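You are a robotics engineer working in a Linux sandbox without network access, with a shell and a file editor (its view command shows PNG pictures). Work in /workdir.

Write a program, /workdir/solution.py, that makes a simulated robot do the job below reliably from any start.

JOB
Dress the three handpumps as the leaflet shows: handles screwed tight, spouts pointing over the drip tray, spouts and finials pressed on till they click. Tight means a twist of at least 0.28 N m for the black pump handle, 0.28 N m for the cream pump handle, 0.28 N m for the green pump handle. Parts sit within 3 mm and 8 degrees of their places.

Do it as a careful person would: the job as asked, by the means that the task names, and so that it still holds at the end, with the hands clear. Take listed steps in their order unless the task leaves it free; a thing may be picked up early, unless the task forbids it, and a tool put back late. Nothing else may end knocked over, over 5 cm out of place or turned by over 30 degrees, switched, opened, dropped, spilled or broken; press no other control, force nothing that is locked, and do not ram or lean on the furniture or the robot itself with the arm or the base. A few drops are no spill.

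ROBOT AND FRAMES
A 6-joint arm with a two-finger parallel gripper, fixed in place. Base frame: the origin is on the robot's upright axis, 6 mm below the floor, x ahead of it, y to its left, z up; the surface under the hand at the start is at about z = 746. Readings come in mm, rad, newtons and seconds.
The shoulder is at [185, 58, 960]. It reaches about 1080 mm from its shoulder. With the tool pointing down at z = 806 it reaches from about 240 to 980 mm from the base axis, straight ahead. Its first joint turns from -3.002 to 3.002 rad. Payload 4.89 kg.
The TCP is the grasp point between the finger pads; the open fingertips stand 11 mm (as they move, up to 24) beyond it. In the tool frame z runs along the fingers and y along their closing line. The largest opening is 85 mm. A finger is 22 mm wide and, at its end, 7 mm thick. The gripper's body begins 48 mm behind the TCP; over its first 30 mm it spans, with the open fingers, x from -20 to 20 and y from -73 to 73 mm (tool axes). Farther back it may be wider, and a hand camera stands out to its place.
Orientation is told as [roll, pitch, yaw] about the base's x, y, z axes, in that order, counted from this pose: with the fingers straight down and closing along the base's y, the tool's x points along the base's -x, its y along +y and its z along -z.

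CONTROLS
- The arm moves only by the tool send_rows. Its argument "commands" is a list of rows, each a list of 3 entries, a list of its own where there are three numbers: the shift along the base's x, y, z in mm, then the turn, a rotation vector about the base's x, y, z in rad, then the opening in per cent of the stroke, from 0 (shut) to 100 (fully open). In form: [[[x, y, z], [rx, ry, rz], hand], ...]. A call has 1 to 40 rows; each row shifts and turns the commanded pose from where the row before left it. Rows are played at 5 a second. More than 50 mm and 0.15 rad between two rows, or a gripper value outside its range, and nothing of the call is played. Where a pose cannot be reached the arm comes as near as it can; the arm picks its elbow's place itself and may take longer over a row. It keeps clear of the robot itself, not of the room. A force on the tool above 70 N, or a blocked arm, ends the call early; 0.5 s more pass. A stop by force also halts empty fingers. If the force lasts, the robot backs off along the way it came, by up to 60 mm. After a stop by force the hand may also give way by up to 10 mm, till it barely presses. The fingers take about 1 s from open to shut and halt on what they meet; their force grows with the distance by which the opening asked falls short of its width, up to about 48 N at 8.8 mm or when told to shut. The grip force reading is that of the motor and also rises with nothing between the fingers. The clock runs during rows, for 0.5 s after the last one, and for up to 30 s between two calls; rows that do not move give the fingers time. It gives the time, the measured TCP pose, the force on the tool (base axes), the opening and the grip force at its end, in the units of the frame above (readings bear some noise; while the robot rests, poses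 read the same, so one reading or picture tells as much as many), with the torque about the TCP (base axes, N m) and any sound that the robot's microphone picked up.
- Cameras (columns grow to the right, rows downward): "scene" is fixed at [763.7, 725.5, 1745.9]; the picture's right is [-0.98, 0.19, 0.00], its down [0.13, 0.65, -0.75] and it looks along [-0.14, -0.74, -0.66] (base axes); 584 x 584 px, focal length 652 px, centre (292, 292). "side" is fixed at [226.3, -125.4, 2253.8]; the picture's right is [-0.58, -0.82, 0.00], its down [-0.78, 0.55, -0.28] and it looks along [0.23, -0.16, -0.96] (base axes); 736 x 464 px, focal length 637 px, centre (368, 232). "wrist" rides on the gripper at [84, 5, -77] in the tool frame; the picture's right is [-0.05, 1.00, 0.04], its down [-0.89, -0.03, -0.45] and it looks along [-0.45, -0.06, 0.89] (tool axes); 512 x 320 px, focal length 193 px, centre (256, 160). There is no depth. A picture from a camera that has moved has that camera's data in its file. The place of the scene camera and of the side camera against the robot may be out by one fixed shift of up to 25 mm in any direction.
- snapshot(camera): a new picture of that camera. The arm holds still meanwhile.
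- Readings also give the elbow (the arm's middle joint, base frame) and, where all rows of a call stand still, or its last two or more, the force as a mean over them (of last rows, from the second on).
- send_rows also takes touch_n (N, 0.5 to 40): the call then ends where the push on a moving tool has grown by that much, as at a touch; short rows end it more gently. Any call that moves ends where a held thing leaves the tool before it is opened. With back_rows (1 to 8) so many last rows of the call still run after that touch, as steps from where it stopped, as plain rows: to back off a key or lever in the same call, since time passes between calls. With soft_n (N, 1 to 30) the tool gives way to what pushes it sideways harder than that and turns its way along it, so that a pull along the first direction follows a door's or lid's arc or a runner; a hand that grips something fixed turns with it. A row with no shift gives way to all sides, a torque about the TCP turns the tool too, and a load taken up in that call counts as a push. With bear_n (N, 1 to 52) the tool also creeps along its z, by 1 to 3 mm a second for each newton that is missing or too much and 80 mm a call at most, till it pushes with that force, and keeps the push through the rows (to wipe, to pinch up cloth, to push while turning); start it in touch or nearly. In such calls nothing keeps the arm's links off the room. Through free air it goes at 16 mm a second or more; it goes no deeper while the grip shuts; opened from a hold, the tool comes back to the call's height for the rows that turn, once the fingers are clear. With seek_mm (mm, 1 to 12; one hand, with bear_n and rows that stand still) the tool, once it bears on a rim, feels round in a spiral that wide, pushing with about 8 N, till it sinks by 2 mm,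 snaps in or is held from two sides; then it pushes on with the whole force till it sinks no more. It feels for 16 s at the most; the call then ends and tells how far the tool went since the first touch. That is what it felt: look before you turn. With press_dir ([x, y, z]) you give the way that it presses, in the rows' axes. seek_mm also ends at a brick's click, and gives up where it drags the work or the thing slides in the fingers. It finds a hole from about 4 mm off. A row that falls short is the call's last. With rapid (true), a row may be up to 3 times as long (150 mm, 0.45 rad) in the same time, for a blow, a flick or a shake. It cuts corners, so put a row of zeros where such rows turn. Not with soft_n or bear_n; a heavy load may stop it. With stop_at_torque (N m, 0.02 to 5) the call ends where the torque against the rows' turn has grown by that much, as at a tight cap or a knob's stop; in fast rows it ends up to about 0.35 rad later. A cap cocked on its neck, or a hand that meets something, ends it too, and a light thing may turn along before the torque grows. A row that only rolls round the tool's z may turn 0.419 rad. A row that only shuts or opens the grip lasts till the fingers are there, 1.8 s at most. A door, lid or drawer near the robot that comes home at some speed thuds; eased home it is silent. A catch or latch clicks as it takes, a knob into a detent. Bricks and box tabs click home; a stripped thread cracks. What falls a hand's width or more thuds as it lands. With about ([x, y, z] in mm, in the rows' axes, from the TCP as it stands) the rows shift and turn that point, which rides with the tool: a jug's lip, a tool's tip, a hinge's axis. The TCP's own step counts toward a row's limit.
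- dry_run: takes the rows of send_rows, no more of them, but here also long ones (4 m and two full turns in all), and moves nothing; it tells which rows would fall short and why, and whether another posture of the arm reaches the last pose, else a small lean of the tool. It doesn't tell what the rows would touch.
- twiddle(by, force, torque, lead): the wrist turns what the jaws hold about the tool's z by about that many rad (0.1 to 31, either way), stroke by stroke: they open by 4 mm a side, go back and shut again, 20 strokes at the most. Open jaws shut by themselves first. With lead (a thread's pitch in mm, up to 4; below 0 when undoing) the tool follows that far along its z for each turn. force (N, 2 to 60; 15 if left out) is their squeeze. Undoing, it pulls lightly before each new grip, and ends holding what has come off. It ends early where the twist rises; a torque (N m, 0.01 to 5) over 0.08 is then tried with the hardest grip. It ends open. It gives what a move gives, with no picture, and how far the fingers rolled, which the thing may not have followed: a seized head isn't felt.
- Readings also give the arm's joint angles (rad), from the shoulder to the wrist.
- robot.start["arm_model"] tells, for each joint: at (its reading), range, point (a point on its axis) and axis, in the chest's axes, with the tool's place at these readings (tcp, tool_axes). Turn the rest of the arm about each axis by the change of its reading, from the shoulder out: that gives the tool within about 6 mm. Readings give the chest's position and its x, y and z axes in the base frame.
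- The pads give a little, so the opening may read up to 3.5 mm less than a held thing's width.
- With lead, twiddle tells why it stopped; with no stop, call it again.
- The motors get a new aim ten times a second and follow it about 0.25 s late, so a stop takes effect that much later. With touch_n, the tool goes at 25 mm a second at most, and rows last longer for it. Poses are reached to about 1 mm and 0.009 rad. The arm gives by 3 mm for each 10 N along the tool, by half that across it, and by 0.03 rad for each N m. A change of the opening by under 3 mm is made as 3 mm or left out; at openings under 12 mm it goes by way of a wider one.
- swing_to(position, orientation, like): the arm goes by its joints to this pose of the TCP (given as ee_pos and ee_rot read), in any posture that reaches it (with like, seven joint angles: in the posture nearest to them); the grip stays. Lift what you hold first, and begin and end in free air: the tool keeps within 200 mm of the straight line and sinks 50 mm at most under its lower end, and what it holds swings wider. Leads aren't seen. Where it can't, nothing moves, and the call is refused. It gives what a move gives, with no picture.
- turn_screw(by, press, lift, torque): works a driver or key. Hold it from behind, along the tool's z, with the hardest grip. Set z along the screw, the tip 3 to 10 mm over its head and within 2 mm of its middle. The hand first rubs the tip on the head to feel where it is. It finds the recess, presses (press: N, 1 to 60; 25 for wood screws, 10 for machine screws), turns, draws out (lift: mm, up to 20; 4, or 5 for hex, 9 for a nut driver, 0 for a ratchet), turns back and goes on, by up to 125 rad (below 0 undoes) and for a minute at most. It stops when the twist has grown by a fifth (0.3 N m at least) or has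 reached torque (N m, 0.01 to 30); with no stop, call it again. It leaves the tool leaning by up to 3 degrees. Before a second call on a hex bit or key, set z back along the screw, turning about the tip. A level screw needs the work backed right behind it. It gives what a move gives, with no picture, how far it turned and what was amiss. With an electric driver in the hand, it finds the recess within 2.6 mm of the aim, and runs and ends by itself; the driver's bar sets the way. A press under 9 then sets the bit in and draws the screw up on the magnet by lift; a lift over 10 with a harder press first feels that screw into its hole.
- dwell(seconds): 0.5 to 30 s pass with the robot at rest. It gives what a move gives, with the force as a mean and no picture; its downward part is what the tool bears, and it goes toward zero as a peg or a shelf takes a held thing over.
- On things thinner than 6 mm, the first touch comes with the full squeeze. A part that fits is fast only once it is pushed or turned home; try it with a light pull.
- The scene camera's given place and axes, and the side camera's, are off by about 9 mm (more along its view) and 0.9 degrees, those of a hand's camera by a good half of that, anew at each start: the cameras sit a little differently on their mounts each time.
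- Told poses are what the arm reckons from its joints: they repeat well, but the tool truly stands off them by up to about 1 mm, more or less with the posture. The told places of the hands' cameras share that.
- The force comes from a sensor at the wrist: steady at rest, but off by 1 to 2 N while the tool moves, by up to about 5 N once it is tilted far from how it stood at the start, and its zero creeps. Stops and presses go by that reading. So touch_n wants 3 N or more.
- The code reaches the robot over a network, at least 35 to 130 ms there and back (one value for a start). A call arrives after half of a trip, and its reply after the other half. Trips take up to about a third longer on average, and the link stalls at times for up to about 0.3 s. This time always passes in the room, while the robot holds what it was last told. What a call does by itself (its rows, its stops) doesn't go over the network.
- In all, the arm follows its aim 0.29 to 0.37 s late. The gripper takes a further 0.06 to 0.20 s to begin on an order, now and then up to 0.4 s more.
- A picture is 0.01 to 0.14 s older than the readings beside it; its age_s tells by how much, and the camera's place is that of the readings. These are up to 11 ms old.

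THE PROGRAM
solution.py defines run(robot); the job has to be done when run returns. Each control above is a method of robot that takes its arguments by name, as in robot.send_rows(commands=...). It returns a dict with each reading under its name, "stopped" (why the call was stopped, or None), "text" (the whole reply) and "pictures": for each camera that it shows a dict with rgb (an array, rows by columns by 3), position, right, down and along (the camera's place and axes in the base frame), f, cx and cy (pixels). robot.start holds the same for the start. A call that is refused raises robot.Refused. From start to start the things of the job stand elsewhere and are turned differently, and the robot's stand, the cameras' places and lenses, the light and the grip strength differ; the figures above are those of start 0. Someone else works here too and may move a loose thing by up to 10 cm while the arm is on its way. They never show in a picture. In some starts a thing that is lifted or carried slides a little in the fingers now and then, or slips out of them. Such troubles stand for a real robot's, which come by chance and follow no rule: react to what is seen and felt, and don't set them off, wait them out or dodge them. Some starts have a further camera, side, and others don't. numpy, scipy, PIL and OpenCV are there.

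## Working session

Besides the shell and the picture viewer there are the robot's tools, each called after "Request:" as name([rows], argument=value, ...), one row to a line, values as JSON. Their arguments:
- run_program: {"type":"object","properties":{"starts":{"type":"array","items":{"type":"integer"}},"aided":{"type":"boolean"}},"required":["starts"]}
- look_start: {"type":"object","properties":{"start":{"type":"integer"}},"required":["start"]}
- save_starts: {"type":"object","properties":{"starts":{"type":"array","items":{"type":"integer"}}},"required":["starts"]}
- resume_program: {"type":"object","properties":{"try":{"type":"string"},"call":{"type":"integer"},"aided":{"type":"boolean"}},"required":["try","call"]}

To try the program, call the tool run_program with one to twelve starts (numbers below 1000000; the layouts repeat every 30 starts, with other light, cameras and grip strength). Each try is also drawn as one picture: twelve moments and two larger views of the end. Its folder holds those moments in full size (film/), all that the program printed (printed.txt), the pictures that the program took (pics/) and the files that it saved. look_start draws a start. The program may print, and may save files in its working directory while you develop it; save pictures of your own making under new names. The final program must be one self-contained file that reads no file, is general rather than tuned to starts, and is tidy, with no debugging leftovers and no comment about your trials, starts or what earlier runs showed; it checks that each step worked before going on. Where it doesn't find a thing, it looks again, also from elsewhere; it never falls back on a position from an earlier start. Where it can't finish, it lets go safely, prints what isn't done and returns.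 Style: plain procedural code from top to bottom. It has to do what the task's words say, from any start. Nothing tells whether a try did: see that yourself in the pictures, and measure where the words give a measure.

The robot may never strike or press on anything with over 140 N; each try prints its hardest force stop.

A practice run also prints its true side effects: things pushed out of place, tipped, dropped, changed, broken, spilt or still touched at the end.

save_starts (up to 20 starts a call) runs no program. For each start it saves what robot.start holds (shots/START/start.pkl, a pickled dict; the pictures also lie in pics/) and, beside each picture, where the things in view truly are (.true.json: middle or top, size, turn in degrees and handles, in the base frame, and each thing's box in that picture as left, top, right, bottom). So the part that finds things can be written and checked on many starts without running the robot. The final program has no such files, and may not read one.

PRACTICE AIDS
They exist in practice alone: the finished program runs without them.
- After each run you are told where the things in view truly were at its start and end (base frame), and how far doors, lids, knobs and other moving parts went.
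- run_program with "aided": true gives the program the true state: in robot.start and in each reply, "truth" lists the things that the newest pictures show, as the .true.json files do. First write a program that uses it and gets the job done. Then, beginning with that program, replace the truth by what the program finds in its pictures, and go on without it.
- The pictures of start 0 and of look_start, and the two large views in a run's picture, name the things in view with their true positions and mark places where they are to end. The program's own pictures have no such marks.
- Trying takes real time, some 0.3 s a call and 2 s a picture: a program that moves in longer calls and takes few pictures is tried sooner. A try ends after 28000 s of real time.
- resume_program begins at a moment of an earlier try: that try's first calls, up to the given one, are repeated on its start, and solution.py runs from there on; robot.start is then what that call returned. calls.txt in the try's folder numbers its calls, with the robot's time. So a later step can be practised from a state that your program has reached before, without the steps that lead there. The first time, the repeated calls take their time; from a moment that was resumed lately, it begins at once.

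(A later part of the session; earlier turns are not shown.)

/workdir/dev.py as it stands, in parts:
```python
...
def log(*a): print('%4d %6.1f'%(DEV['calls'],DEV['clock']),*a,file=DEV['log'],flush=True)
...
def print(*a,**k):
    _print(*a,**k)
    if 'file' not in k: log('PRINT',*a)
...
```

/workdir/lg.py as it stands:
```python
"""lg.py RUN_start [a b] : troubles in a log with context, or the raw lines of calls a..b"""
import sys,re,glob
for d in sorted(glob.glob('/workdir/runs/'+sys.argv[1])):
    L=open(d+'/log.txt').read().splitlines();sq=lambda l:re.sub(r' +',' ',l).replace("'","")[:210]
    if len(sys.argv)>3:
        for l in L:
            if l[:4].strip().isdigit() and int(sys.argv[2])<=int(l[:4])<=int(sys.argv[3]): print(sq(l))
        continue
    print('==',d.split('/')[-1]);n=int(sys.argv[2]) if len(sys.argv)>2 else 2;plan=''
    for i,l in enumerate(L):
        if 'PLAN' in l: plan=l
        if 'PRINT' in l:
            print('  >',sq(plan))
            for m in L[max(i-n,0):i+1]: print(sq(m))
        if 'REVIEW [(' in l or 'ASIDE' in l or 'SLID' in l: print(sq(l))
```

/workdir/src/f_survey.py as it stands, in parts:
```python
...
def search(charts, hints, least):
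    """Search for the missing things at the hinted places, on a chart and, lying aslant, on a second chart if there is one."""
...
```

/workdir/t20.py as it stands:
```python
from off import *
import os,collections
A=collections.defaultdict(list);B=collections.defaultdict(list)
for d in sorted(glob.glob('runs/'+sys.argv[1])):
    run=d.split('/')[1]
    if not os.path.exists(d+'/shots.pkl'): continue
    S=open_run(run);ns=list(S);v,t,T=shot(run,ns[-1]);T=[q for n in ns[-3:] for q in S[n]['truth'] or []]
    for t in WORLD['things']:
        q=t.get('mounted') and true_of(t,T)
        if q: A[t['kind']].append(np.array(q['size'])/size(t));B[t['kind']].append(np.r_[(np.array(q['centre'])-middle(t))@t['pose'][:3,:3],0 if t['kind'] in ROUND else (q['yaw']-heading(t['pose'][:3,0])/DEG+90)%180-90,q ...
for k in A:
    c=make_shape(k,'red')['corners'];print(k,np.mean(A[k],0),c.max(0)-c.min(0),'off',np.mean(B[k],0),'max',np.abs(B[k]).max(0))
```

Request:
run_program(starts=[46,38,47,31,36,48,50,55], aided=true)

```text
start 46: the program ran to its end; ended at 1745 s after 705 calls; force stops 2, the hardest at 119 N; side effects: none; picture: runs/035_start46/film.png
truly, at the start (base frame, mm): drip tray middle [383.0, -348.0, 758.0], turned -141.0 degrees; drip grid middle [339.0, -626.0, 762.0], turned -58.0 degrees; pillar collar middle [496.0, -167.0, 755.0], turned 103.0 degrees; red pump clip middle [113.0, -809.0, 783.0], turned 10.0 degrees; handle ferrule middle [761.0, 41.0, 761.0], turned -171.0 degrees; pillar collar middle [772.0, -369.0, 755.0], turned 130.0 degrees; blue pump clip middle [217.0, -376.0, 783.0], turned 131.0 degrees; handle ferrule middle [678.0, -31.0, 761.0], turned 130.0 degrees; pillar collar middle [1002.0, -131.0, 755.0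], turned 101.0 degrees; yellow pump clip middle [56.0, -721.0, 783.0], turned -9.0 degrees; handle ferrule middle [574.0, -244.0, 761.0], turned -175.0 degrees; black pump handle middle [751.0, -332.0, 764.0], turned 135.0 degrees; brass finial middle [675.0, -244.0, 762.0], turned 44.0 degrees; swan neck spout middle [232.0, -605.0, 843.0], turned -148.0 degrees; cream pump handle middle [725.0, -37.0, 764.0], turned -5.0 degrees; brass finial middle [621.0, -526.0, 762.0], turned -67.0 degrees
truly, at the end (base frame, mm): drip tray middle [581.0, -494.0, 764.0], turned -138.0 degrees; drip grid middle [581.0, -494.0, 772.0], turned 42.0 degrees; pillar collar middle [582.0, -336.0, 784.0], turned 146.0 degrees; red pump clip middle [574.0, -328.0, 856.0], turned -139.0 degrees; handle ferrule middle [502.0, -408.0, 849.0], turned -69.0 degrees; pillar collar middle [424.0, -480.0, 784.0], turned 158.0 degrees; blue pump clip middle [495.0, -399.0, 856.0], turned -138.0 degrees; pillar collar middle [503.0, -408.0, 784.0], turned -8.0 degrees; yellow pump clip middle [416.0, -471.0, 856.0], turned -138.0 degrees; handle ferrule middle [424.0, -478.0, 849.0], turned 18.0 degrees; black pump handle middle [582.0, -336.0, 942.0], turned -32.0 degrees; brass finial middle [582.0, -336.0, 1026.0], turned -169.0 degrees; swan neck spout middle [637.0, -397.0, 860.0], turned -137.0 degrees; cream pump handle middle [503.0, -408.0, 942.0], turned 153.0 degrees; brass finial middle [424.0, -479.0, 1026.0], turned 66.0 degrees; swan neck spout middle [558.0, -468.0, 860.0], turned -137.0 degrees
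Trouble: the finial is not where it was.
The three pumps are dressed.
plinth [ 502.3 -407.3  748.4] yaw -137.7 s 0.969 real 1735

start 38: the program ran to its end; ended at 1608 s after 681 calls; force stops 0; side effects: none; picture: runs/035_start38/film.png
truly, at the start (base frame, mm): drip tray middle [327.0, -440.0, 742.0], turned 137.0 degrees; drip grid middle [515.0, -286.0, 746.0], turned 41.0 degrees; pillar collar middle [700.0, 4.0, 739.0], turned -174.0 degrees; red pump clip middle [351.0, -286.0, 767.0], turned 19.0 degrees; handle ferrule middle [594.0, 0.0, 745.0], turned 15.0 degrees; pillar collar middle [900.0, -268.0, 739.0], turned 39.0 degrees; blue pump clip middle [461.0, -825.0, 767.0], turned 169.0 degrees; handle ferrule middle [690.0, -143.0, 745.0], turned 25.0 degrees; pillar collar middle [776.0, -175.0, 739.0], turned -139.0 degrees; yellow pump clip middle [441.0, -213.0, 767.0], turned 160.0 degrees; handle ferrule middle [808.0, -371.0, 745.0], turned 138.0 degrees; black pump handle middle [776.0, -118.0, 747.0], turned 52.0 degrees; brass finial middle [913.0, 120.0, 745.0], turned -58.0 degrees; swan neck spout middle [316.0, -540.0, 825.0], turned -141.0 degrees; cream pump handle middle [541.0, -109.0, 747.0], turned 92.0 degrees; brass finial middle [834.0, -320.0, 745.0], turned 54.0 degrees
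truly, at the end (base frame, mm): drip tray middle [684.0, -387.0, 748.0], turned 48.0 degrees; drip grid middle [682.0, -387.0, 755.0], turned 48.0 degrees; pillar collar middle [667.0, -234.0, 768.0], turned 56.0 degrees; red pump clip middle [659.0, -226.0, 837.0], turned -133.0 degrees; handle ferrule middle [668.0, -234.0, 831.0], turned -87.0 degrees; pillar collar middle [529.0, -388.0, 768.0], turned 57.0 degrees; blue pump clip middle [590.0, -302.0, 837.0], turned -132.0 degrees; handle ferrule middle [529.0, -387.0, 831.0], turned -48.0 degrees; pillar collar middle [599.0, -310.0, 768.0], turned -106.0 degrees; yellow pump clip middle [520.0, -380.0, 837.0], turned -131.0 degrees; handle ferrule middle [598.0, -310.0, 831.0], turned -64.0 degrees; black pump handle middle [668.0, -233.0, 921.0], turned -137.0 degrees; brass finial middle [598.0, -310.0, 1004.0], turned 94.0 degrees; swan neck spout middle [727.0, -287.0, 841.0], turned -132.0 degrees; cream pump handle middle [598.0, -310.0, 921.0], turned 77.0 degrees; brass finial middle [668.0, -233.0, 1004.0], turned -154.0 degrees
The three pumps are dressed.
plinth [ 598.5 -310.3  732.1] yaw -132.0 s 0.943 real 1546

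start 47: the program ran to its end; ended at 1714 s after 736 calls; force stops 0; side effects: none; picture: runs/035_start47/film.png
truly, at the start (base frame, mm): drip tray middle [265.0, -418.0, 749.0], turned -139.0 degrees; drip grid middle [246.0, -667.0, 753.0], turned -38.0 degrees; pillar collar middle [692.0, -476.0, 746.0], turned -45.0 degrees; red pump clip middle [52.0, -583.0, 775.0], turned -165.0 degrees; handle ferrule middle [903.0, -266.0, 752.0], turned 100.0 degrees; pillar collar middle [770.0, -87.0, 746.0], turned -30.0 degrees; blue pump clip middle [155.0, -972.0, 775.0], turned -103.0 degrees; handle ferrule middle [566.0, -360.0, 752.0], turned 16.0 degrees; pillar collar middle [751.0, -387.0, 746.0], turned 27.0 degrees; yellow pump clip middle [172.0, -726.0, 775.0], turned -132.0 degrees; handle ferrule middle [838.0, -396.0, 752.0], turned -27.0 degrees; black pump handle middle [666.0, -134.0, 768.0], turned -10.0 degrees; brass finial middle [537.0, -69.0, 753.0], turned 157.0 degrees; swan neck spout middle [66.0, -765.0, 837.0], turned -138.0 degrees; cream pump handle middle [610.0, -425.0, 762.0], turned 136.0 degrees; brass finial middle [442.0, -229.0, 753.0], turned -123.0 degrees
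truly, at the end (base frame, mm): drip tray middle [507.0, -583.0, 755.0], turned -130.0 degrees; drip grid middle [506.0, -583.0, 763.0], turned -130.0 degrees; pillar collar middle [342.0, -589.0, 776.0], turned 110.0 degrees; red pump clip middle [474.0, -413.0, 850.0], turned -129.0 degrees; handle ferrule middle [343.0, -589.0, 843.0], turned -16.0 degrees; pillar collar middle [484.0, -420.0, 776.0], turned 20.0 degrees; blue pump clip middle [405.0, -497.0, 850.0], turned -130.0 degrees; handle ferrule middle [484.0, -421.0, 843.0], turned 96.0 degrees; pillar collar middle [413.0, -505.0, 776.0], turned 177.0 degrees; yellow pump clip middle [333.0, -581.0, 850.0], turned -130.0 degrees; handle ferrule middle [413.0, -505.0, 843.0], turned 128.0 degrees; black pump handle middle [484.0, -421.0, 939.0], turned -80.0 degrees; brass finial middle [484.0, -421.0, 1026.0], turned -48.0 degrees; swan neck spout middle [548.0, -476.0, 854.0], turned -133.0 degrees; cream pump handle middle [414.0, -505.0, 939.0], turned 45.0 degrees; brass finial middle [343.0, -589.0, 1026.0], turned 32.0 degrees
Trouble: the tray did not go into its seat.
The three pumps are dressed.
plinth [ 414.  -504.8  737.8] yaw -130.0 s 0.999 real 1657

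start 31: the program ran to its end; ended at 1642 s after 660 calls; force stops 0; side effects: none; picture: runs/035_start31/film.png
truly, at the start (base frame, mm): drip tray middle [363.0, -362.0, 760.0], turned -119.0 degrees; drip grid middle [314.0, -642.0, 764.0], turned 124.0 degrees; pillar collar middle [784.0, -469.0, 757.0], turned -120.0 degrees; red pump clip middle [180.0, -485.0, 785.0], turned -125.0 degrees; handle ferrule middle [572.0, -335.0, 763.0], turned -13.0 degrees; pillar collar middle [701.0, -320.0, 757.0], turned -163.0 degrees; blue pump clip middle [428.0, -817.0, 785.0], turned -123.0 degrees; handle ferrule middle [880.0, -200.0, 763.0], turned 38.0 degrees; pillar collar middle [904.0, -462.0, 757.0], turned 153.0 degrees; yellow pump clip middle [72.0, -854.0, 785.0], turned 6.0 degrees; handle ferrule middle [722.0, -565.0, 763.0], turned -86.0 degrees; black pump handle middle [685.0, -463.0, 775.0], turned 120.0 degrees; brass finial middle [932.0, -204.0, 763.0], turned -170.0 degrees; swan neck spout middle [152.0, -653.0, 846.0], turned -141.0 degrees; cream pump handle middle [536.0, -227.0, 765.0], turned 179.0 degrees; brass finial middle [652.0, -186.0, 763.0], turned 98.0 degrees
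truly, at the end (base frame, mm): drip tray middle [566.0, -580.0, 765.0], turned -142.0 degrees; drip grid middle [565.0, -579.0, 773.0], turned 38.0 degrees; pillar collar middle [408.0, -554.0, 786.0], turned -96.0 degrees; red pump clip middle [569.0, -411.0, 858.0], turned -142.0 degrees; handle ferrule middle [493.0, -487.0, 851.0], turned 116.0 degrees; pillar collar middle [577.0, -421.0, 786.0], turned -51.0 degrees; blue pump clip middle [485.0, -477.0, 858.0], turned -142.0 degrees; handle ferrule middle [576.0, -420.0, 851.0], turned 2.0 degrees; pillar collar middle [492.0, -486.0, 786.0], turned 116.0 degrees; yellow pump clip middle [401.0, -544.0, 858.0], turned -143.0 degrees; handle ferrule middle [700.0, -582.0, 761.0], turned 34.0 degrees; black pump handle middle [451.0, -400.0, 765.0], turned 134.0 degrees; brass finial middle [932.0, -204.0, 763.0], turned -170.0 degrees; swan neck spout middle [627.0, -485.0, 862.0], turned -142.0 degrees; cream pump handle middle [536.0, -227.0, 765.0], turned 179.0 degrees; brass finial middle [652.0, -186.0, 763.0], turned 98.0 degrees
Trouble: the collar slipped out of the fingers.
Trouble: the collar has slid too far in the fingers.
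Trouble: the ferrule slipped out of the fingers.
Trouble: no such part lies where the hand can take it.
Trouble: no such part lies where the hand can take it.
Trouble: no such part lies where the hand can take it.
Trouble: no such part lies where the hand can take it.
Trouble: no such part lies where the hand can take it.
Trouble: no such part lies where the hand can take it.
Trouble: no such part lies where the hand can take it.
Trouble: no such part lies where the hand can take it.
Trouble: no such part lies where the hand can take it.
Trouble: no such part lies where the hand can take it.
Trouble: no such part lies where the hand can take it.
Trouble: no such part lies where the hand can take it.
Trouble: no such part lies where the hand can take it.
Trouble: no such part lies where the hand can take it.
Not done: ferrule, black handle, cream handle, green handle, finial, finial, finial.
plinth [ 492.1 -486.7  749. ] yaw -141.7 s 0.977 real 1588

start 36: the program ran to its end; ended at 1503 s after 666 calls; force stops 0; side effects: none; picture: runs/035_start36/film.png
truly, at the start (base frame, mm): drip tray middle [388.0, -449.0, 742.0], turned -141.0 degrees; drip grid middle [305.0, -662.0, 746.0], turned -52.0 degrees; pillar collar middle [554.0, -182.0, 739.0], turned 86.0 degrees; red pump clip middle [250.0, -943.0, 768.0], turned -73.0 degrees; handle ferrule middle [522.0, -292.0, 745.0], turned 156.0 degrees; pillar collar middle [818.0, -498.0, 739.0], turned -72.0 degrees; blue pump clip middle [535.0, -710.0, 768.0], turned 29.0 degrees; handle ferrule middle [634.0, -130.0, 745.0], turned 60.0 degrees; pillar collar middle [908.0, -155.0, 739.0], turned -62.0 degrees; yellow pump clip middle [28.0, -854.0, 768.0], turned 111.0 degrees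; handle ferrule middle [720.0, -90.0, 745.0], turned -44.0 degrees; black pump handle middle [650.0, -254.0, 748.0], turned 38.0 degrees; brass finial middle [724.0, -286.0, 746.0], turned -129.0 degrees; swan neck spout middle [198.0, -655.0, 831.0], turned -152.0 degrees; cream pump handle middle [1013.0, -233.0, 748.0], turned 7.0 degrees; brass finial middle [648.0, -315.0, 746.0], turned -23.0 degrees
truly, at the end (base frame, mm): drip tray middle [572.0, -595.0, 748.0], turned -142.0 degrees; drip grid middle [572.0, -594.0, 756.0], turned 38.0 degrees; pillar collar middle [584.0, -431.0, 769.0], turned -128.0 degrees; red pump clip middle [576.0, -421.0, 843.0], turned -142.0 degrees; handle ferrule middle [411.0, -567.0, 836.0], turned 150.0 degrees; pillar collar middle [411.0, -567.0, 769.0], turned -64.0 degrees; blue pump clip middle [489.0, -489.0, 843.0], turned -142.0 degrees; handle ferrule middle [497.0, -498.0, 836.0], turned 38.0 degrees; pillar collar middle [497.0, -498.0, 769.0], turned -162.0 degrees; yellow pump clip middle [403.0, -558.0, 843.0], turned -142.0 degrees; handle ferrule middle [583.0, -431.0, 836.0], turned -67.0 degrees; black pump handle middle [583.0, -431.0, 933.0], turned -81.0 degrees; brass finial middle [497.0, -499.0, 1020.0], turned 14.0 degrees; swan neck spout middle [635.0, -498.0, 848.0], turned -143.0 degrees; cream pump handle middle [497.0, -499.0, 933.0], turned 171.0 degrees; brass finial middle [583.0, -431.0, 1020.0], turned 120.0 degrees
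The three pumps are dressed.
plinth [ 497.1 -498.8  731.5] yaw -141.8 s 1.001 real 1476

start 48: the program ran to its end; ended at 1615 s after 658 calls; force stops 0; side effects: none; picture: runs/035_start48/film.png
truly, at the start (base frame, mm): drip tray middle [432.0, -368.0, 746.0], turned 38.0 degrees; drip grid middle [372.0, -296.0, 749.0], turned -133.0 degrees; pillar collar middle [622.0, -122.0, 743.0], turned -59.0 degrees; red pump clip middle [318.0, -521.0, 770.0], turned -115.0 degrees; handle ferrule middle [688.0, -131.0, 748.0], turned -85.0 degrees; pillar collar middle [788.0, -435.0, 743.0], turned -6.0 degrees; blue pump clip middle [427.0, -670.0, 770.0], turned -60.0 degrees; handle ferrule middle [770.0, -193.0, 748.0], turned -16.0 degrees; pillar collar middle [782.0, -348.0, 743.0], turned -11.0 degrees; yellow pump clip middle [359.0, -845.0, 770.0], turned -100.0 degrees; handle ferrule middle [664.0, -30.0, 748.0], turned 171.0 degrees; black pump handle middle [684.0, -191.0, 751.0], turned -146.0 degrees; brass finial middle [975.0, -103.0, 749.0], turned 6.0 degrees; swan neck spout middle [133.0, -584.0, 828.0], turned -116.0 degrees; cream pump handle middle [556.0, -77.0, 751.0], turned -19.0 degrees; brass finial middle [896.0, -255.0, 749.0], turned 121.0 degrees
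truly, at the end (base frame, mm): drip tray middle [653.0, -474.0, 751.0], turned 44.0 degrees; drip grid middle [651.0, -473.0, 759.0], turned 44.0 degrees; pillar collar middle [650.0, -323.0, 771.0], turned 59.0 degrees; red pump clip middle [642.0, -314.0, 839.0], turned -136.0 degrees; handle ferrule middle [501.0, -464.0, 833.0], turned -175.0 degrees; pillar collar middle [501.0, -465.0, 771.0], turned 147.0 degrees; blue pump clip middle [568.0, -385.0, 839.0], turned -138.0 degrees; handle ferrule middle [575.0, -393.0, 833.0], turned 103.0 degrees; pillar collar middle [575.0, -393.0, 771.0], turned 78.0 degrees; yellow pump clip middle [494.0, -456.0, 839.0], turned -138.0 degrees; handle ferrule middle [649.0, -322.0, 833.0], turned 156.0 degrees; black pump handle middle [649.0, -323.0, 923.0], turned 167.0 degrees; brass finial middle [575.0, -393.0, 1004.0], turned 162.0 degrees; swan neck spout middle [704.0, -380.0, 843.0], turned -136.0 degrees; cream pump handle middle [575.0, -393.0, 923.0], turned -51.0 degrees; brass finial middle [501.0, -464.0, 1004.0], turned -88.0 degrees
Trouble: the black handle is not where it was.
The three pumps are dressed.
plinth [ 575.  -392.7  735.6] yaw -136.3 s 0.932 real 1597

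start 50: the program ran to its end; ended at 1524 s after 625 calls; force stops 0; side effects: none; picture: runs/035_start50/film.png
truly, at the start (base frame, mm): drip tray middle [525.0, -165.0, 742.0], turned -62.0 degrees; drip grid middle [655.0, -416.0, 746.0], turned -13.0 degrees; pillar collar middle [677.0, 173.0, 739.0], turned 38.0 degrees; red pump clip middle [532.0, -505.0, 769.0], turned -41.0 degrees; handle ferrule middle [542.0, 152.0, 745.0], turned 170.0 degrees; pillar collar middle [457.0, 40.0, 739.0], turned -108.0 degrees; blue pump clip middle [902.0, -479.0, 769.0], turned -38.0 degrees; handle ferrule middle [707.0, 26.0, 745.0], turned 121.0 degrees; pillar collar middle [888.0, 305.0, 739.0], turned -57.0 degrees; yellow pump clip middle [665.0, -712.0, 769.0], turned 9.0 degrees; handle ferrule middle [975.0, 147.0, 745.0], turned -63.0 degrees; black pump handle middle [845.0, 49.0, 748.0], turned 41.0 degrees; brass finial middle [578.0, 67.0, 746.0], turned 57.0 degrees; swan neck spout middle [530.0, -602.0, 833.0], turned -88.0 degrees; cream pump handle middle [511.0, 335.0, 748.0], turned -4.0 degrees; brass finial middle [868.0, 120.0, 746.0], turned -63.0 degrees
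truly, at the end (base frame, mm): drip tray middle [799.0, -168.0, 748.0], turned -90.0 degrees; drip grid middle [798.0, -168.0, 757.0], turned -90.0 degrees; pillar collar middle [675.0, -55.0, 770.0], turned -126.0 degrees; red pump clip middle [663.0, -55.0, 846.0], turned -90.0 degrees; handle ferrule middle [675.0, -55.0, 839.0], turned -130.0 degrees; pillar collar middle [675.0, -167.0, 770.0], turned 164.0 degrees; blue pump clip middle [663.0, -168.0, 846.0], turned -90.0 degrees; handle ferrule middle [675.0, -280.0, 839.0], turned -149.0 degrees; pillar collar middle [676.0, -280.0, 770.0], turned -118.0 degrees; yellow pump clip middle [663.0, -280.0, 846.0], turned -90.0 degrees; handle ferrule middle [676.0, -168.0, 839.0], turned 161.0 degrees; black pump handle middle [676.0, -55.0, 937.0], turned -127.0 degrees; brass finial middle [676.0, -55.0, 1027.0], turned -109.0 degrees; swan neck spout middle [763.0, -55.0, 850.0], turned -90.0 degrees; cream pump handle middle [675.0, -167.0, 937.0], turned -97.0 degrees; brass finial middle [675.0, -280.0, 1027.0], turned 132.0 degrees
Trouble: the collar is not where it was.
The three pumps are dressed.
plinth [ 674.3 -167.2  731.1] yaw -90.1 s 1.020 real 1440

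start 55: the program ran to its end; ended at 1620 s after 721 calls; force stops 0; side effects: none; picture: runs/035_start55/film.png
truly, at the start (base frame, mm): drip tray middle [361.0, -677.0, 752.0], turned -42.0 degrees; drip grid middle [463.0, -396.0, 756.0], turned -129.0 degrees; pillar collar middle [628.0, -254.0, 749.0], turned -137.0 degrees; red pump clip middle [439.0, -872.0, 778.0], turned 72.0 degrees; handle ferrule middle [557.0, -123.0, 755.0], turned 57.0 degrees; pillar collar middle [406.0, -310.0, 749.0], turned -54.0 degrees; blue pump clip middle [349.0, -397.0, 778.0], turned 30.0 degrees; handle ferrule middle [754.0, -394.0, 755.0], turned -43.0 degrees; pillar collar middle [885.0, -352.0, 749.0], turned 13.0 degrees; yellow pump clip middle [188.0, -847.0, 778.0], turned 24.0 degrees; handle ferrule middle [669.0, -63.0, 755.0], turned -78.0 degrees; black pump handle middle [650.0, -216.0, 758.0], turned -123.0 degrees; brass finial middle [814.0, -28.0, 756.0], turned 56.0 degrees; swan neck spout middle [175.0, -656.0, 839.0], turned -135.0 degrees; cream pump handle middle [868.0, -473.0, 758.0], turned -140.0 degrees; brass finial middle [814.0, -312.0, 756.0], turned -65.0 degrees
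truly, at the end (base frame, mm): drip tray middle [626.0, -565.0, 758.0], turned -135.0 degrees; drip grid middle [626.0, -565.0, 766.0], turned -135.0 degrees; pillar collar middle [543.0, -480.0, 779.0], turned 88.0 degrees; red pump clip middle [611.0, -396.0, 851.0], turned -135.0 degrees; handle ferrule middle [619.0, -405.0, 844.0], turned -68.0 degrees; pillar collar middle [618.0, -404.0, 779.0], turned -70.0 degrees; blue pump clip middle [534.0, -472.0, 851.0], turned -135.0 degrees; handle ferrule middle [542.0, -481.0, 844.0], turned 91.0 degrees; pillar collar middle [465.0, -556.0, 779.0], turned 27.0 degrees; yellow pump clip middle [457.0, -548.0, 851.0], turned -136.0 degrees; handle ferrule middle [466.0, -556.0, 844.0], turned 132.0 degrees; black pump handle middle [619.0, -404.0, 939.0], turned -150.0 degrees; brass finial middle [619.0, -404.0, 1024.0], turned -148.0 degrees; swan neck spout middle [677.0, -463.0, 855.0], turned -135.0 degrees; cream pump handle middle [542.0, -480.0, 939.0], turned -156.0 degrees; brass finial middle [466.0, -556.0, 1024.0], turned 80.0 degrees
Trouble: the tray slipped out of the fingers.
The three pumps are dressed.
plinth [ 542.3 -480.1  741.3] yaw -135.2 s 0.981 real 1567
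```

```bash
cd /workdir && export OMP_NUM_THREADS=1 OPENBLAS_NUM_THREADS=1; grep -h "stopped in" runs/035*/log.txt | grep -v "changed by as much\|it sank\|torque" | cut -c1-260 | sed 's/array//; s/  */ /g'; grep -n "N" runs/035_start46/calls.txt | head -5; python3 t20.py '035*'
```

```text
 227 512.2 . (8, ([ 0., 0., 30.])) p [698.5, -319.4, 804.3] F [0.9, -0.1, 0.1] T [0.02, 0.12, 0.03] w 36.0 stopped in row 8: the held thing left the tool; the commanded pose is now t 
 423 976.2 . (4, ([ 0. , 0. , 78.1])) p [722.1, -564.5, 889.4] F [-0.3, 0.4, -0.2] T [-0.03, -0.04, -0.02] w 0.0 stopped in row 4: the held thing left the tool; the commanded pose is now t 
 441 1056.8 . (5, ([0., 0., 0.])) {'bear_n': 8, 'seek_mm': 3, 'press_dir': [0, 0, -1]} p [574.6, -342.3, 987.2] F [0.3, -1.5, 0.3] T [-0.3, -0.36, -0.19] w 35.9 stopped in row 5: the force on the tool passed its limit at 76 N (the readi 
 505 1228.5 . (5, ([0., 0., 0.])) {'bear_n': 8, 'seek_mm': 3, 'press_dir': [0, 0, -1]} p [499.2, -390.4, 978.0] F [-2.4, -0.3, -2.2] T [0.09, -0.33, 0.4] w 34.9 stopped in row 5: the force on the tool passed its limit at 119 N (the read 
 71 204.1 . (4, ([ 0. , 0. , 77.9])) p [342.5, -696.3, 880.0] F [0.4, 0.2, -0.3] T [-0.01, 0.05, -0.02] w 0.0 stopped in row 4: the held thing left the tool; the commanded pose is now t 
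tray [299.61  58.03  21.98] [300.8  58.8  21.7] off [ 0.16  0.46 -0.19 -0.02  0.  ] max [0.66 1.15 0.69 0.31 0.  ]
grid [287.6   47.93  29.91] [288.   48.   29.5] off [ 0.45 -0.48 -0.21 -0.02  0.  ] max [1.06 2.28 0.71 0.31 0.  ]
spout [ 18.28  80.41 167.57] [ 18.01  79.7  167.7 ] off [ 0.59  0.58  0.68 -0.4   0.  ] max [1.68 2.39 1.44 3.01 0.  ]
collar [53.94 53.94 15.98] [54.  54.  16.1] off [0.16 0.31 0.02 0.   0.  ] max [1.19 1.85 1.04 0.   0.  ]
ferrule [25.82 25.82 27.87] [25.6 25.6 28.3] off [0.22 0.17 0.09 0.   0.  ] max [1.04 1.7  1.15 0.   0.  ]
clip [65.95 49.85 74.01] [66. 50. 74.] off [ 0.14  0.48 -0.07 -0.27  0.  ] max [0.96 1.42 0.96 1.69 0.  ]
finial [24.98 24.98 28.92] [24.6 24.6 29. ] off [0.12 0.23 0.14 0.   0.  ] max [0.72 1.55 1.99 0.   0.  ]
handle [ 37.98  36.08 164.75] [ 38.4  38.4 164.6] off [ 0.16  0.29 -0.16  0.    0.  ] max [0.89 1.55 1.29 0.   0.  ]
```

View /workdir/runs/035_start31/film.png

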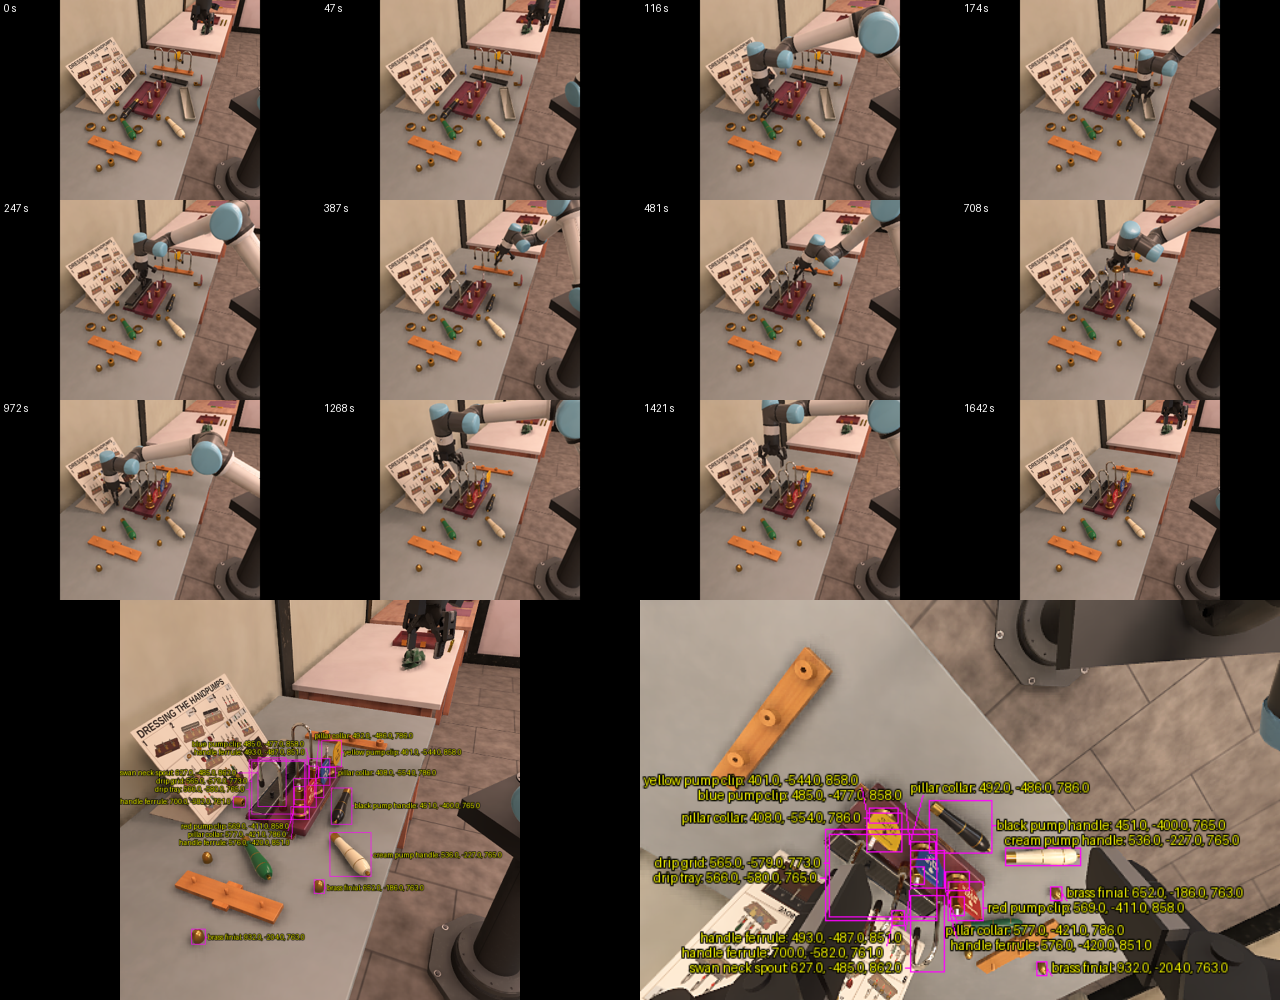

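```bash
cd /workdir && export OMP_NUM_THREADS=1 OPENBLAS_NUM_THREADS=1; grep -A400 "ferrule slipped" runs/035_start31/log.txt | grep "REVIEW\|PLAN" | head -8 | cut -c1-220; python3 lg.py 035_start46 434 446 | cut -c1-200 | sed 's/array//; s/stopped in row.*/STOP/'; python3 lg.py 035_start46 498 510 | cut -c1-200 | sed 's/array//; s/stopped in row.*/STOP/'; grep "PLAN.*handle" runs/035_start46/log.txt; cat ins2.py; cat sv.py
```

```text
 463 1063.7 REVIEW [('ferrule', [701.0, -584.0, 761.0], 0.45)]
 463 1063.7 PLAN ferrule seat c1 12-/12- hold (0, 0, 14) open 43/41 r 608 cpu 3
 486 1121.8 PLAN False
 501 1161.3 REVIEW []
 501 1161.3 PLAN False
 515 1200.5 REVIEW []
 515 1200.5 PLAN False
 521 1221.0 REVIEW []
 434 1026.5 . (3, ([ 0. , 0. , 59.7])) p [777.2, -306.5, 864.7] F [-2.1, -1.2, -4.8] T [-0.1, 0.04, 0.08] w 35.9 
 435 1032.1 . (24, ([-200.8, -36.6, 167.8])) p [575.7, -342.7, 1032.4] F [-0.9, -0.2, 1.2] T [-0.2, 0.02, -0.04] w 35.9 
 436 1032.1 inhand black handle moved(tool) [0. 0. 0.] [0. 0. 0.] edge 0.84 paint 0.87 TRUE-est(tool) [ 0.7 -0.3 1.6] tilt 0/0 yaw 36
 437 1035.2 . (8, ([ 0.7, -0.4, -32.8])) {touch_n: 5} p [576.5, -343.3, 999.5] F [-1.3, -0.7, 1.1] T [-0.13, -0.02, -0.06] w 35.9 
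 438 1035.2 inhand black handle moved(tool) [-0. 0. 0.] [ 0. -0. 0.] edge 0.83 paint 0.85 TRUE-est(tool) [ 0.3 -0.6 0.8] tilt 0/0 yaw 36
 439 1037.0 . (2, ([-0.2, 0.2, 0.1])) {touch_n: 5} p [576.5, -343.4, 999.2] F [-1.2, -0.9, 0.8] T [-0.1, -0.02, -0.03] w 35.9 
 440 1038.7 . (13, ([ 0. , 0. , -29.2])) {touch_n: 4} p [576.4, -343.3, 992.8] F [-1.4, -0.5, 0.6] T [-0.11, -0.07, -0.09] w 35.9 STOP
 441 1056.8 . (5, ([0., 0., 0.])) {bear_n: 8, seek_mm: 3, press_dir: [0, 0, -1]} p [574.6, -342.3, 987.2] F [0.3, -1.5, 0.3] T [-0.3, -0.36, -0.19] w 35.9 STOP
 442 1058.0 . (8, ([ 0. , 0. , -17.2])) {touch_n: 4} p [575.1, -342.7, 986.0] F [-0.4, -0.4, 2.9] T [-0.26, -0.2, -0.14] w 35.9 STOP
 442 1058.0 INSERTED black handle [-0.5 0.3 7. ] [-0.1 -0.5 1.8]
 443 1059.6 . (2, ([0., 0., 0.])) p [574.6, -341.9, 985.6] F [-1.5, 0.1, 2.3] T [-0.2, -0.07, -0.12] w 52.5 
 444 1061.6 . (6, ([ 0., 0., 45.])) p [574.6, -342.1, 1030.6] F [-1.6, -0.6, 1.5] T [-0.07, -0.11, -0.11] w 52.5 
 445 1061.6 stayed black handle moved(tool) [0. 0. 0.] [0. 0. 0.] edge 0.81 paint 0.75 TRUE-est(tool) [ 0.5 -0. -0.1] tilt 0/0 yaw 37
 446 1063.0 . (2, ([ 0. , 0. , 45.9])) p [574.5, -341.9, 1076.9] F [-1.0, -0.4, 1.7] T [-0.11, -0.05, -0.07] w 52.5 
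 498 1214.3 . (3, ([ 0. , 0. , 58.5])) p [718.6, -64.7, 870.1] F [-1.4, 0.0, -0.1] T [-0.12, -0.13, -0.12] w 34.9 
 499 1219.9 . (24, ([-219.7, -328.1, 162.4])) p [498.9, -393.2, 1032.6] F [-2.0, -3.4, -2.8] T [0.14, -0.22, 0.36] w 34.9 
 500 1219.9 inhand cream handle moved(tool) [0. 0. 0.] [0. 0. 0.] edge 0.72 paint 0.65 TRUE-est(tool) [-0.2 0.5 2.6] tilt 0/0 yaw -0
 501 1223.2 . (10, ([ 0.2, 0.7, -40.6])) {touch_n: 5} p [498.9, -392.0, 991.8] F [-2.2, -3.6, -2.5] T [0.18, -0.24, 0.4] w 34.9 
 502 1223.2 inhand cream handle moved(tool) [-0. -0. 0.] [-0. 0. 0.] edge 0.69 paint 0.67 TRUE-est(tool) [-0.5 -0.1 3.6] tilt 0/0 yaw -1
 503 1224.9 . (2, ([ 0.2, -0.5, 0.2])) {touch_n: 5} p [499.1, -392.1, 992.1] F [-2.1, -3.5, -2.7] T [0.16, -0.24, 0.37] w 34.9 
 504 1226.6 . (13, ([ 0. , 0. , -29.7])) {touch_n: 4} p [499.3, -392.2, 985.7] F [-1.8, -3.7, -3.5] T [0.1, -0.22, 0.33] w 34.9 STOP
 505 1228.5 . (5, ([0., 0., 0.])) {bear_n: 8, seek_mm: 3, press_dir: [0, 0, -1]} p [499.2, -390.4, 978.0] F [-2.4, -0.3, -2.2] T [0.09, -0.33, 0.4] w 34.9 STOP
 506 1229.7 . (8, ([ 0. , 0. , -15.6])) {touch_n: 4} p [499.2, -390.3, 978.0] F [-1.5, -3.5, -1.4] T [0.1, -0.31, 0.36] w 34.9 STOP
 506 1229.7 INSERTED cream handle [0.2 1.8 6.6] [-0.2 -0.1 -0.2]
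 507 1231.2 . (2, ([0., 0., 0.])) p [499.3, -391.3, 978.1] F [-1.9, -3.1, -1.7] T [0.08, -0.23, 0.34] w 52.5 
 508 1233.2 . (6, ([ 0., 0., 45.])) p [499.2, -391.0, 1023.4] F [-2.0, -3.2, -2.2] T [0.04, -0.24, 0.33] w 52.5 
 509 1233.2 stayed cream handle moved(tool) [0. 0. 0.] [0. 0. 0.] edge 0.73 paint 0.81 TRUE-est(tool) [-0.3 0.5 0.8] tilt 0/0 yaw -0
 510 1234.8 . (3, ([ 0., 0., 52.])) p [499.4, -391.4, 1075.3] F [-2.1, -3.2, -2.3] T [0.01, -0.25, 0.34] w 52.5 
 424 1000.0 PLAN black handle seat c9 45-/42 hold (0, 0, 110) open 54/52 r 780 cpu 7
 487 1188.8 PLAN cream handle seat c12 36-/54 hold (0, 0, 110) open 54/52 r 662 cpu 5
 549 1361.9 PLAN green handle seat c16 24-/65 hold (0, 0, 90) open 51/49 r 813 cpu 18
import sys,glob,re,collections
A=collections.defaultdict(list)
for pat in sys.argv[2:]:
  for d in sorted(glob.glob('/workdir/runs/'+pat)):
    try: L=open(d+'/log.txt').read().splitlines()
    except: continue
    n=0;h=None
    for l in L:
        if 'PLAN' in l: m=re.search(r'PLAN (.*) (seat|ASIDE) c(\d+) (\S+) hold (\(.*?\))',l);h=m and m.groups();n=0;e=''
        if 'seek_mm' in l: n+=1
        if 'INSERTED' in l and h and re.search(sys.argv[1],h[0]): A[h[0].split()[-1],h[4]].append(n)
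for k in sorted(A): print(k,len(A[k]),sorted(collections.Counter(A[k]).items()))
"""sv.py RUN zoom cols n.. : overlays of the shots nearest to these call numbers"""
from off import *
import os
os.system('rm -f v/a.png');ims=[]
for n in sys.argv[4:]:
    n=min(open_run(sys.argv[1]),key=lambda m:abs(m-int(n)-.1))
    v,t,T=shot(sys.argv[1],n);z=float(sys.argv[2]);ims.append(overlay(v,WORLD['things'],z));cv2.putText(ims[-1],str(n),(5,15),0,.5,(255,255,0))
show(ims,int(sys.argv[3]))
```

```bash
cd /workdir && cat > t28.py <<'E'
import glob,re,collections
A=collections.Counter()
for f in sorted(glob.glob('runs/0[2-9]*/log.txt')):
    L=open(f).read().splitlines();h=None
    for i,l in enumerate(L):
        if 'PLAN' in l: m=re.search(r'PLAN (.*) (seat|ASIDE) c(\d+) (\S+) hold (\(.*?\))',l);h=m and m.groups()
        if 'seek_mm' in l and h: A[h[0].split()[-1]]+=1
        m=re.search(r'passed its limit at (\d+)',l)
        if m or ('seek_mm' in l and h and 'handle' in h[0]):
            P=[eval(re.search(r' p (\[.*?\])',x)[1]) if ' p [' in x else [0,0,0] for x in (L[i-1],l)]
            print(f[5:16],h[0][-6:],h[3],'seek' if 'seek' in l else '-',m and m[1],'dt %.1f'%(float(l.split()[1])-float(L[i-1].split()[1])),[round(b-a,1) for a,b in zip(*P)],re.search(r'F (\[.*?\])',L[i-1])[1] if ' F [' in L[i-1] else '')
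print(A)
E
python3 t28.py; python3 ins2.py . '029*' '030*' '035*'
```

```text
020_start9/ handle 51-/48 seek None dt 6.5 [-1.0, -2.0, -9.9] [-1.3, -0.6, 3.2]
024_start40 handle 45-/42 seek None dt 4.8 [-0.1, -0.3, -6.4] [0.5, 2.1, -1.2]
024_start41 handle 39-/42 seek 70 dt 15.4 [-0.7, -1.1, -8.8] [-0.2, 3.0, -2.7]
024_start41 handle 45-/44 seek None dt 6.8 [0.7, 0.6, -8.9] [-0.3, 2.4, -3.3]
024_start42 handle 41-/49 seek None dt 17.9 [0.6, -1.2, -8.0] [0.7, -1.9, -1.6]
024_start42 handle 45-/44 seek None dt 8.7 [0.2, 0.3, -9.7] [-0.2, -0.4, 0.7]
024_start45 handle 45-/44 seek None dt 4.5 [0.1, -1.0, -10.2] [-2.7, -1.0, 2.9]
024_start45 handle 33-/55 seek None dt 5.5 [0.0, -1.0, -10.6] [-2.5, -1.4, 2.8]
024_start52 handle 45-/43 seek None dt 4.4 [-0.1, -0.2, -9.0] [0.3, -0.8, 0.0]
024_start53 handle 45-/42 seek None dt 4.7 [-0.5, -0.8, -9.2] [-1.0, -0.7, 0.3]
028_start61 handle 24-/65 seek None dt 5.5 [0.5, -0.2, -8.1] [-0.9, -0.1, 0.9]
028_start80 handle 24-/64 seek 83 dt 7.7 [1.9, -3.2, -10.7] [0.7, 2.0, 1.6]
029_start30 handle 28-/64 seek None dt 5.3 [1.1, -0.7, -8.9] [0.6, -3.7, 3.6]
029_start30 handle 45-/43 seek None dt 4.5 [1.0, -1.0, -9.2] [0.8, 1.1, -0.3]
029_start39 handle 39-/51 seek None dt 6.3 [0.0, -1.3, -9.7] [-1.8, 0.9, 0.6]
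029_start53 handle 45-/44 seek None dt 5.7 [0.4, -0.6, -9.5] [0.1, 1.2, -1.0]
029_start70 handle 28-/63 seek None dt 17.9 [1.6, 0.6, -7.9] [2.6, 1.6, -2.6]
029_start71 handle 45-/46 seek None dt 6.3 [-0.3, -0.2, -9.8] [-1.6, 0.3, -1.1]
029_start72 handle 41-/49 seek None dt 18.6 [0.0, -0.3, -8.7] [-2.0, -0.7, -3.4]
029_start72 handle 45-/46 seek None dt 5.3 [0.0, -0.4, -9.9] [-2.1, 0.1, -0.8]
029_start82 handle 45-/42 seek None dt 9.2 [0.5, -0.1, -8.9] [0.4, -1.2, -0.3]
029_start82 handle 45-/43 seek None dt 17.4 [-1.5, -1.8, -0.2] [-0.3, -0.7, -1.2]
029_start82 handle 45-/43 seek None dt 17.4 [3.4, 4.0, -0.5] [0.4, -0.3, -1.0]
030_start32 handle 45-/45 seek None dt 6.1 [0.3, 0.7, -9.9] [-0.5, 0.4, 0.8]
030_start33 handle 53-/37 seek None dt 8.7 [0.1, 0.0, -10.7] [1.7, -1.6, 2.5]
030_start35 handle 45/51- seek None dt 17.9 [-1.1, -0.4, -7.8] [1.8, -4.3, -2.4]
030_start35 handle 45-/43 seek None dt 5.5 [-0.9, -1.9, -9.2] [2.3, -4.9, 0.7]
030_start37 handle 39-/49 seek None dt 5.8 [-0.1, -0.5, -7.7] [1.7, 1.4, -0.8]
030_start37 handle 24-/66 seek None dt 6.2 [-0.1, 0.8, -9.1] [2.1, -0.7, 0.7]
030_start43 handle 45-/44 seek None dt 6.4 [1.2, 1.6, -7.6] [0.2, -0.5, -2.0]
030_start44 handle 45-/43 seek None dt 3.7 [0.5, -0.3, -11.2] [0.4, -0.6, 1.5]
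030_start51 handle 45-/44 seek None dt 10.3 [-0.2, -1.8, -10.3] [1.9, 0.8, 1.4]
030_start54 handle 45-/40 seek None dt 13.0 [1.5, -1.5, -8.7] [0.8, -1.5, 0.1]
035_start36 handle 41-/49 seek None dt 6.0 [-2.3, -1.7, -10.4] [-0.7, 1.7, 4.8]
035_start36 handle 45-/45 seek None dt 4.1 [-0.3, -0.1, -10.3] [-0.5, 0.9, 4.0]
035_start46 handle 45-/42 seek 76 dt 18.1 [-1.8, 1.0, -5.6] [-1.4, -0.5, 0.6]
035_start46 handle 36-/54 seek 119 dt 1.9 [-0.1, 1.8, -7.7] [-1.8, -3.7, -3.5]
035_start46 handle 24-/65 seek None dt 6.5 [0.9, 0.3, -7.6] [-2.7, -4.4, -2.8]
035_start47 handle 51-/36 seek None dt 8.5 [0.3, 0.8, -11.2] [0.6, 0.0, 0.6]
035_start47 handle 36-/53 seek None dt 18.1 [1.0, 0.6, -8.8] [0.4, 1.3, -1.6]
035_start48 handle 45-/40 seek None dt 6.5 [0.0, -0.3, -8.2] [3.3, 0.6, 0.6]
035_start48 handle 45-/42 seek None dt 5.9 [-0.1, -2.3, -8.8] [3.5, 0.6, 2.9]
035_start48 handle 45-/42 seek None dt 18.3 [-0.5, 0.2, -7.5] [0.2, 1.0, 0.3]
Counter({'spout': 57, 'handle': 43, 'tray': 39, 'clip': 34, 'finial': 30, 'collar': 23, 'grid': 15, 'ferrule': 11})
('clip', '(0, -35.5, 52)') 75 [(0, 59), (1, 14), (2, 2)]
('collar', '(0, 0, 5)') 75 [(0, 62), (1, 13)]
('ferrule', '(0, 0, 14)') 71 [(0, 65), (1, 6)]
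('ferrule', '(0, 0, 21)') 3 [(0, 3)]
('finial', '(0, 0, 8)') 72 [(0, 54), (1, 18)]
('grid', '(-55, 0, 23)') 27 [(0, 21), (1, 5), (2, 1)]
('handle', '(0, 0, 110)') 62 [(0, 38), (1, 23), (2, 1)]
('handle', '(0, 0, 126)') 3 [(0, 1), (1, 2)]
('handle', '(0, 0, 90)') 7 [(0, 3), (1, 4)]
('spout', '(0, 0, 38)') 64 [(0, 47), (1, 15), (5, 2)]
('spout', '(0, 0, 56)') 2 [(1, 2)]
('spout', '(0, 0, 90)') 16 [(0, 12), (1, 2), (3, 2)]
('tray', '(0, -28, 14)') 22 [(0, 4), (1, 18)]
('tray', '(0, 28, 14)') 6 [(0, 1), (1, 3), (2, 1), (5, 1)]
```

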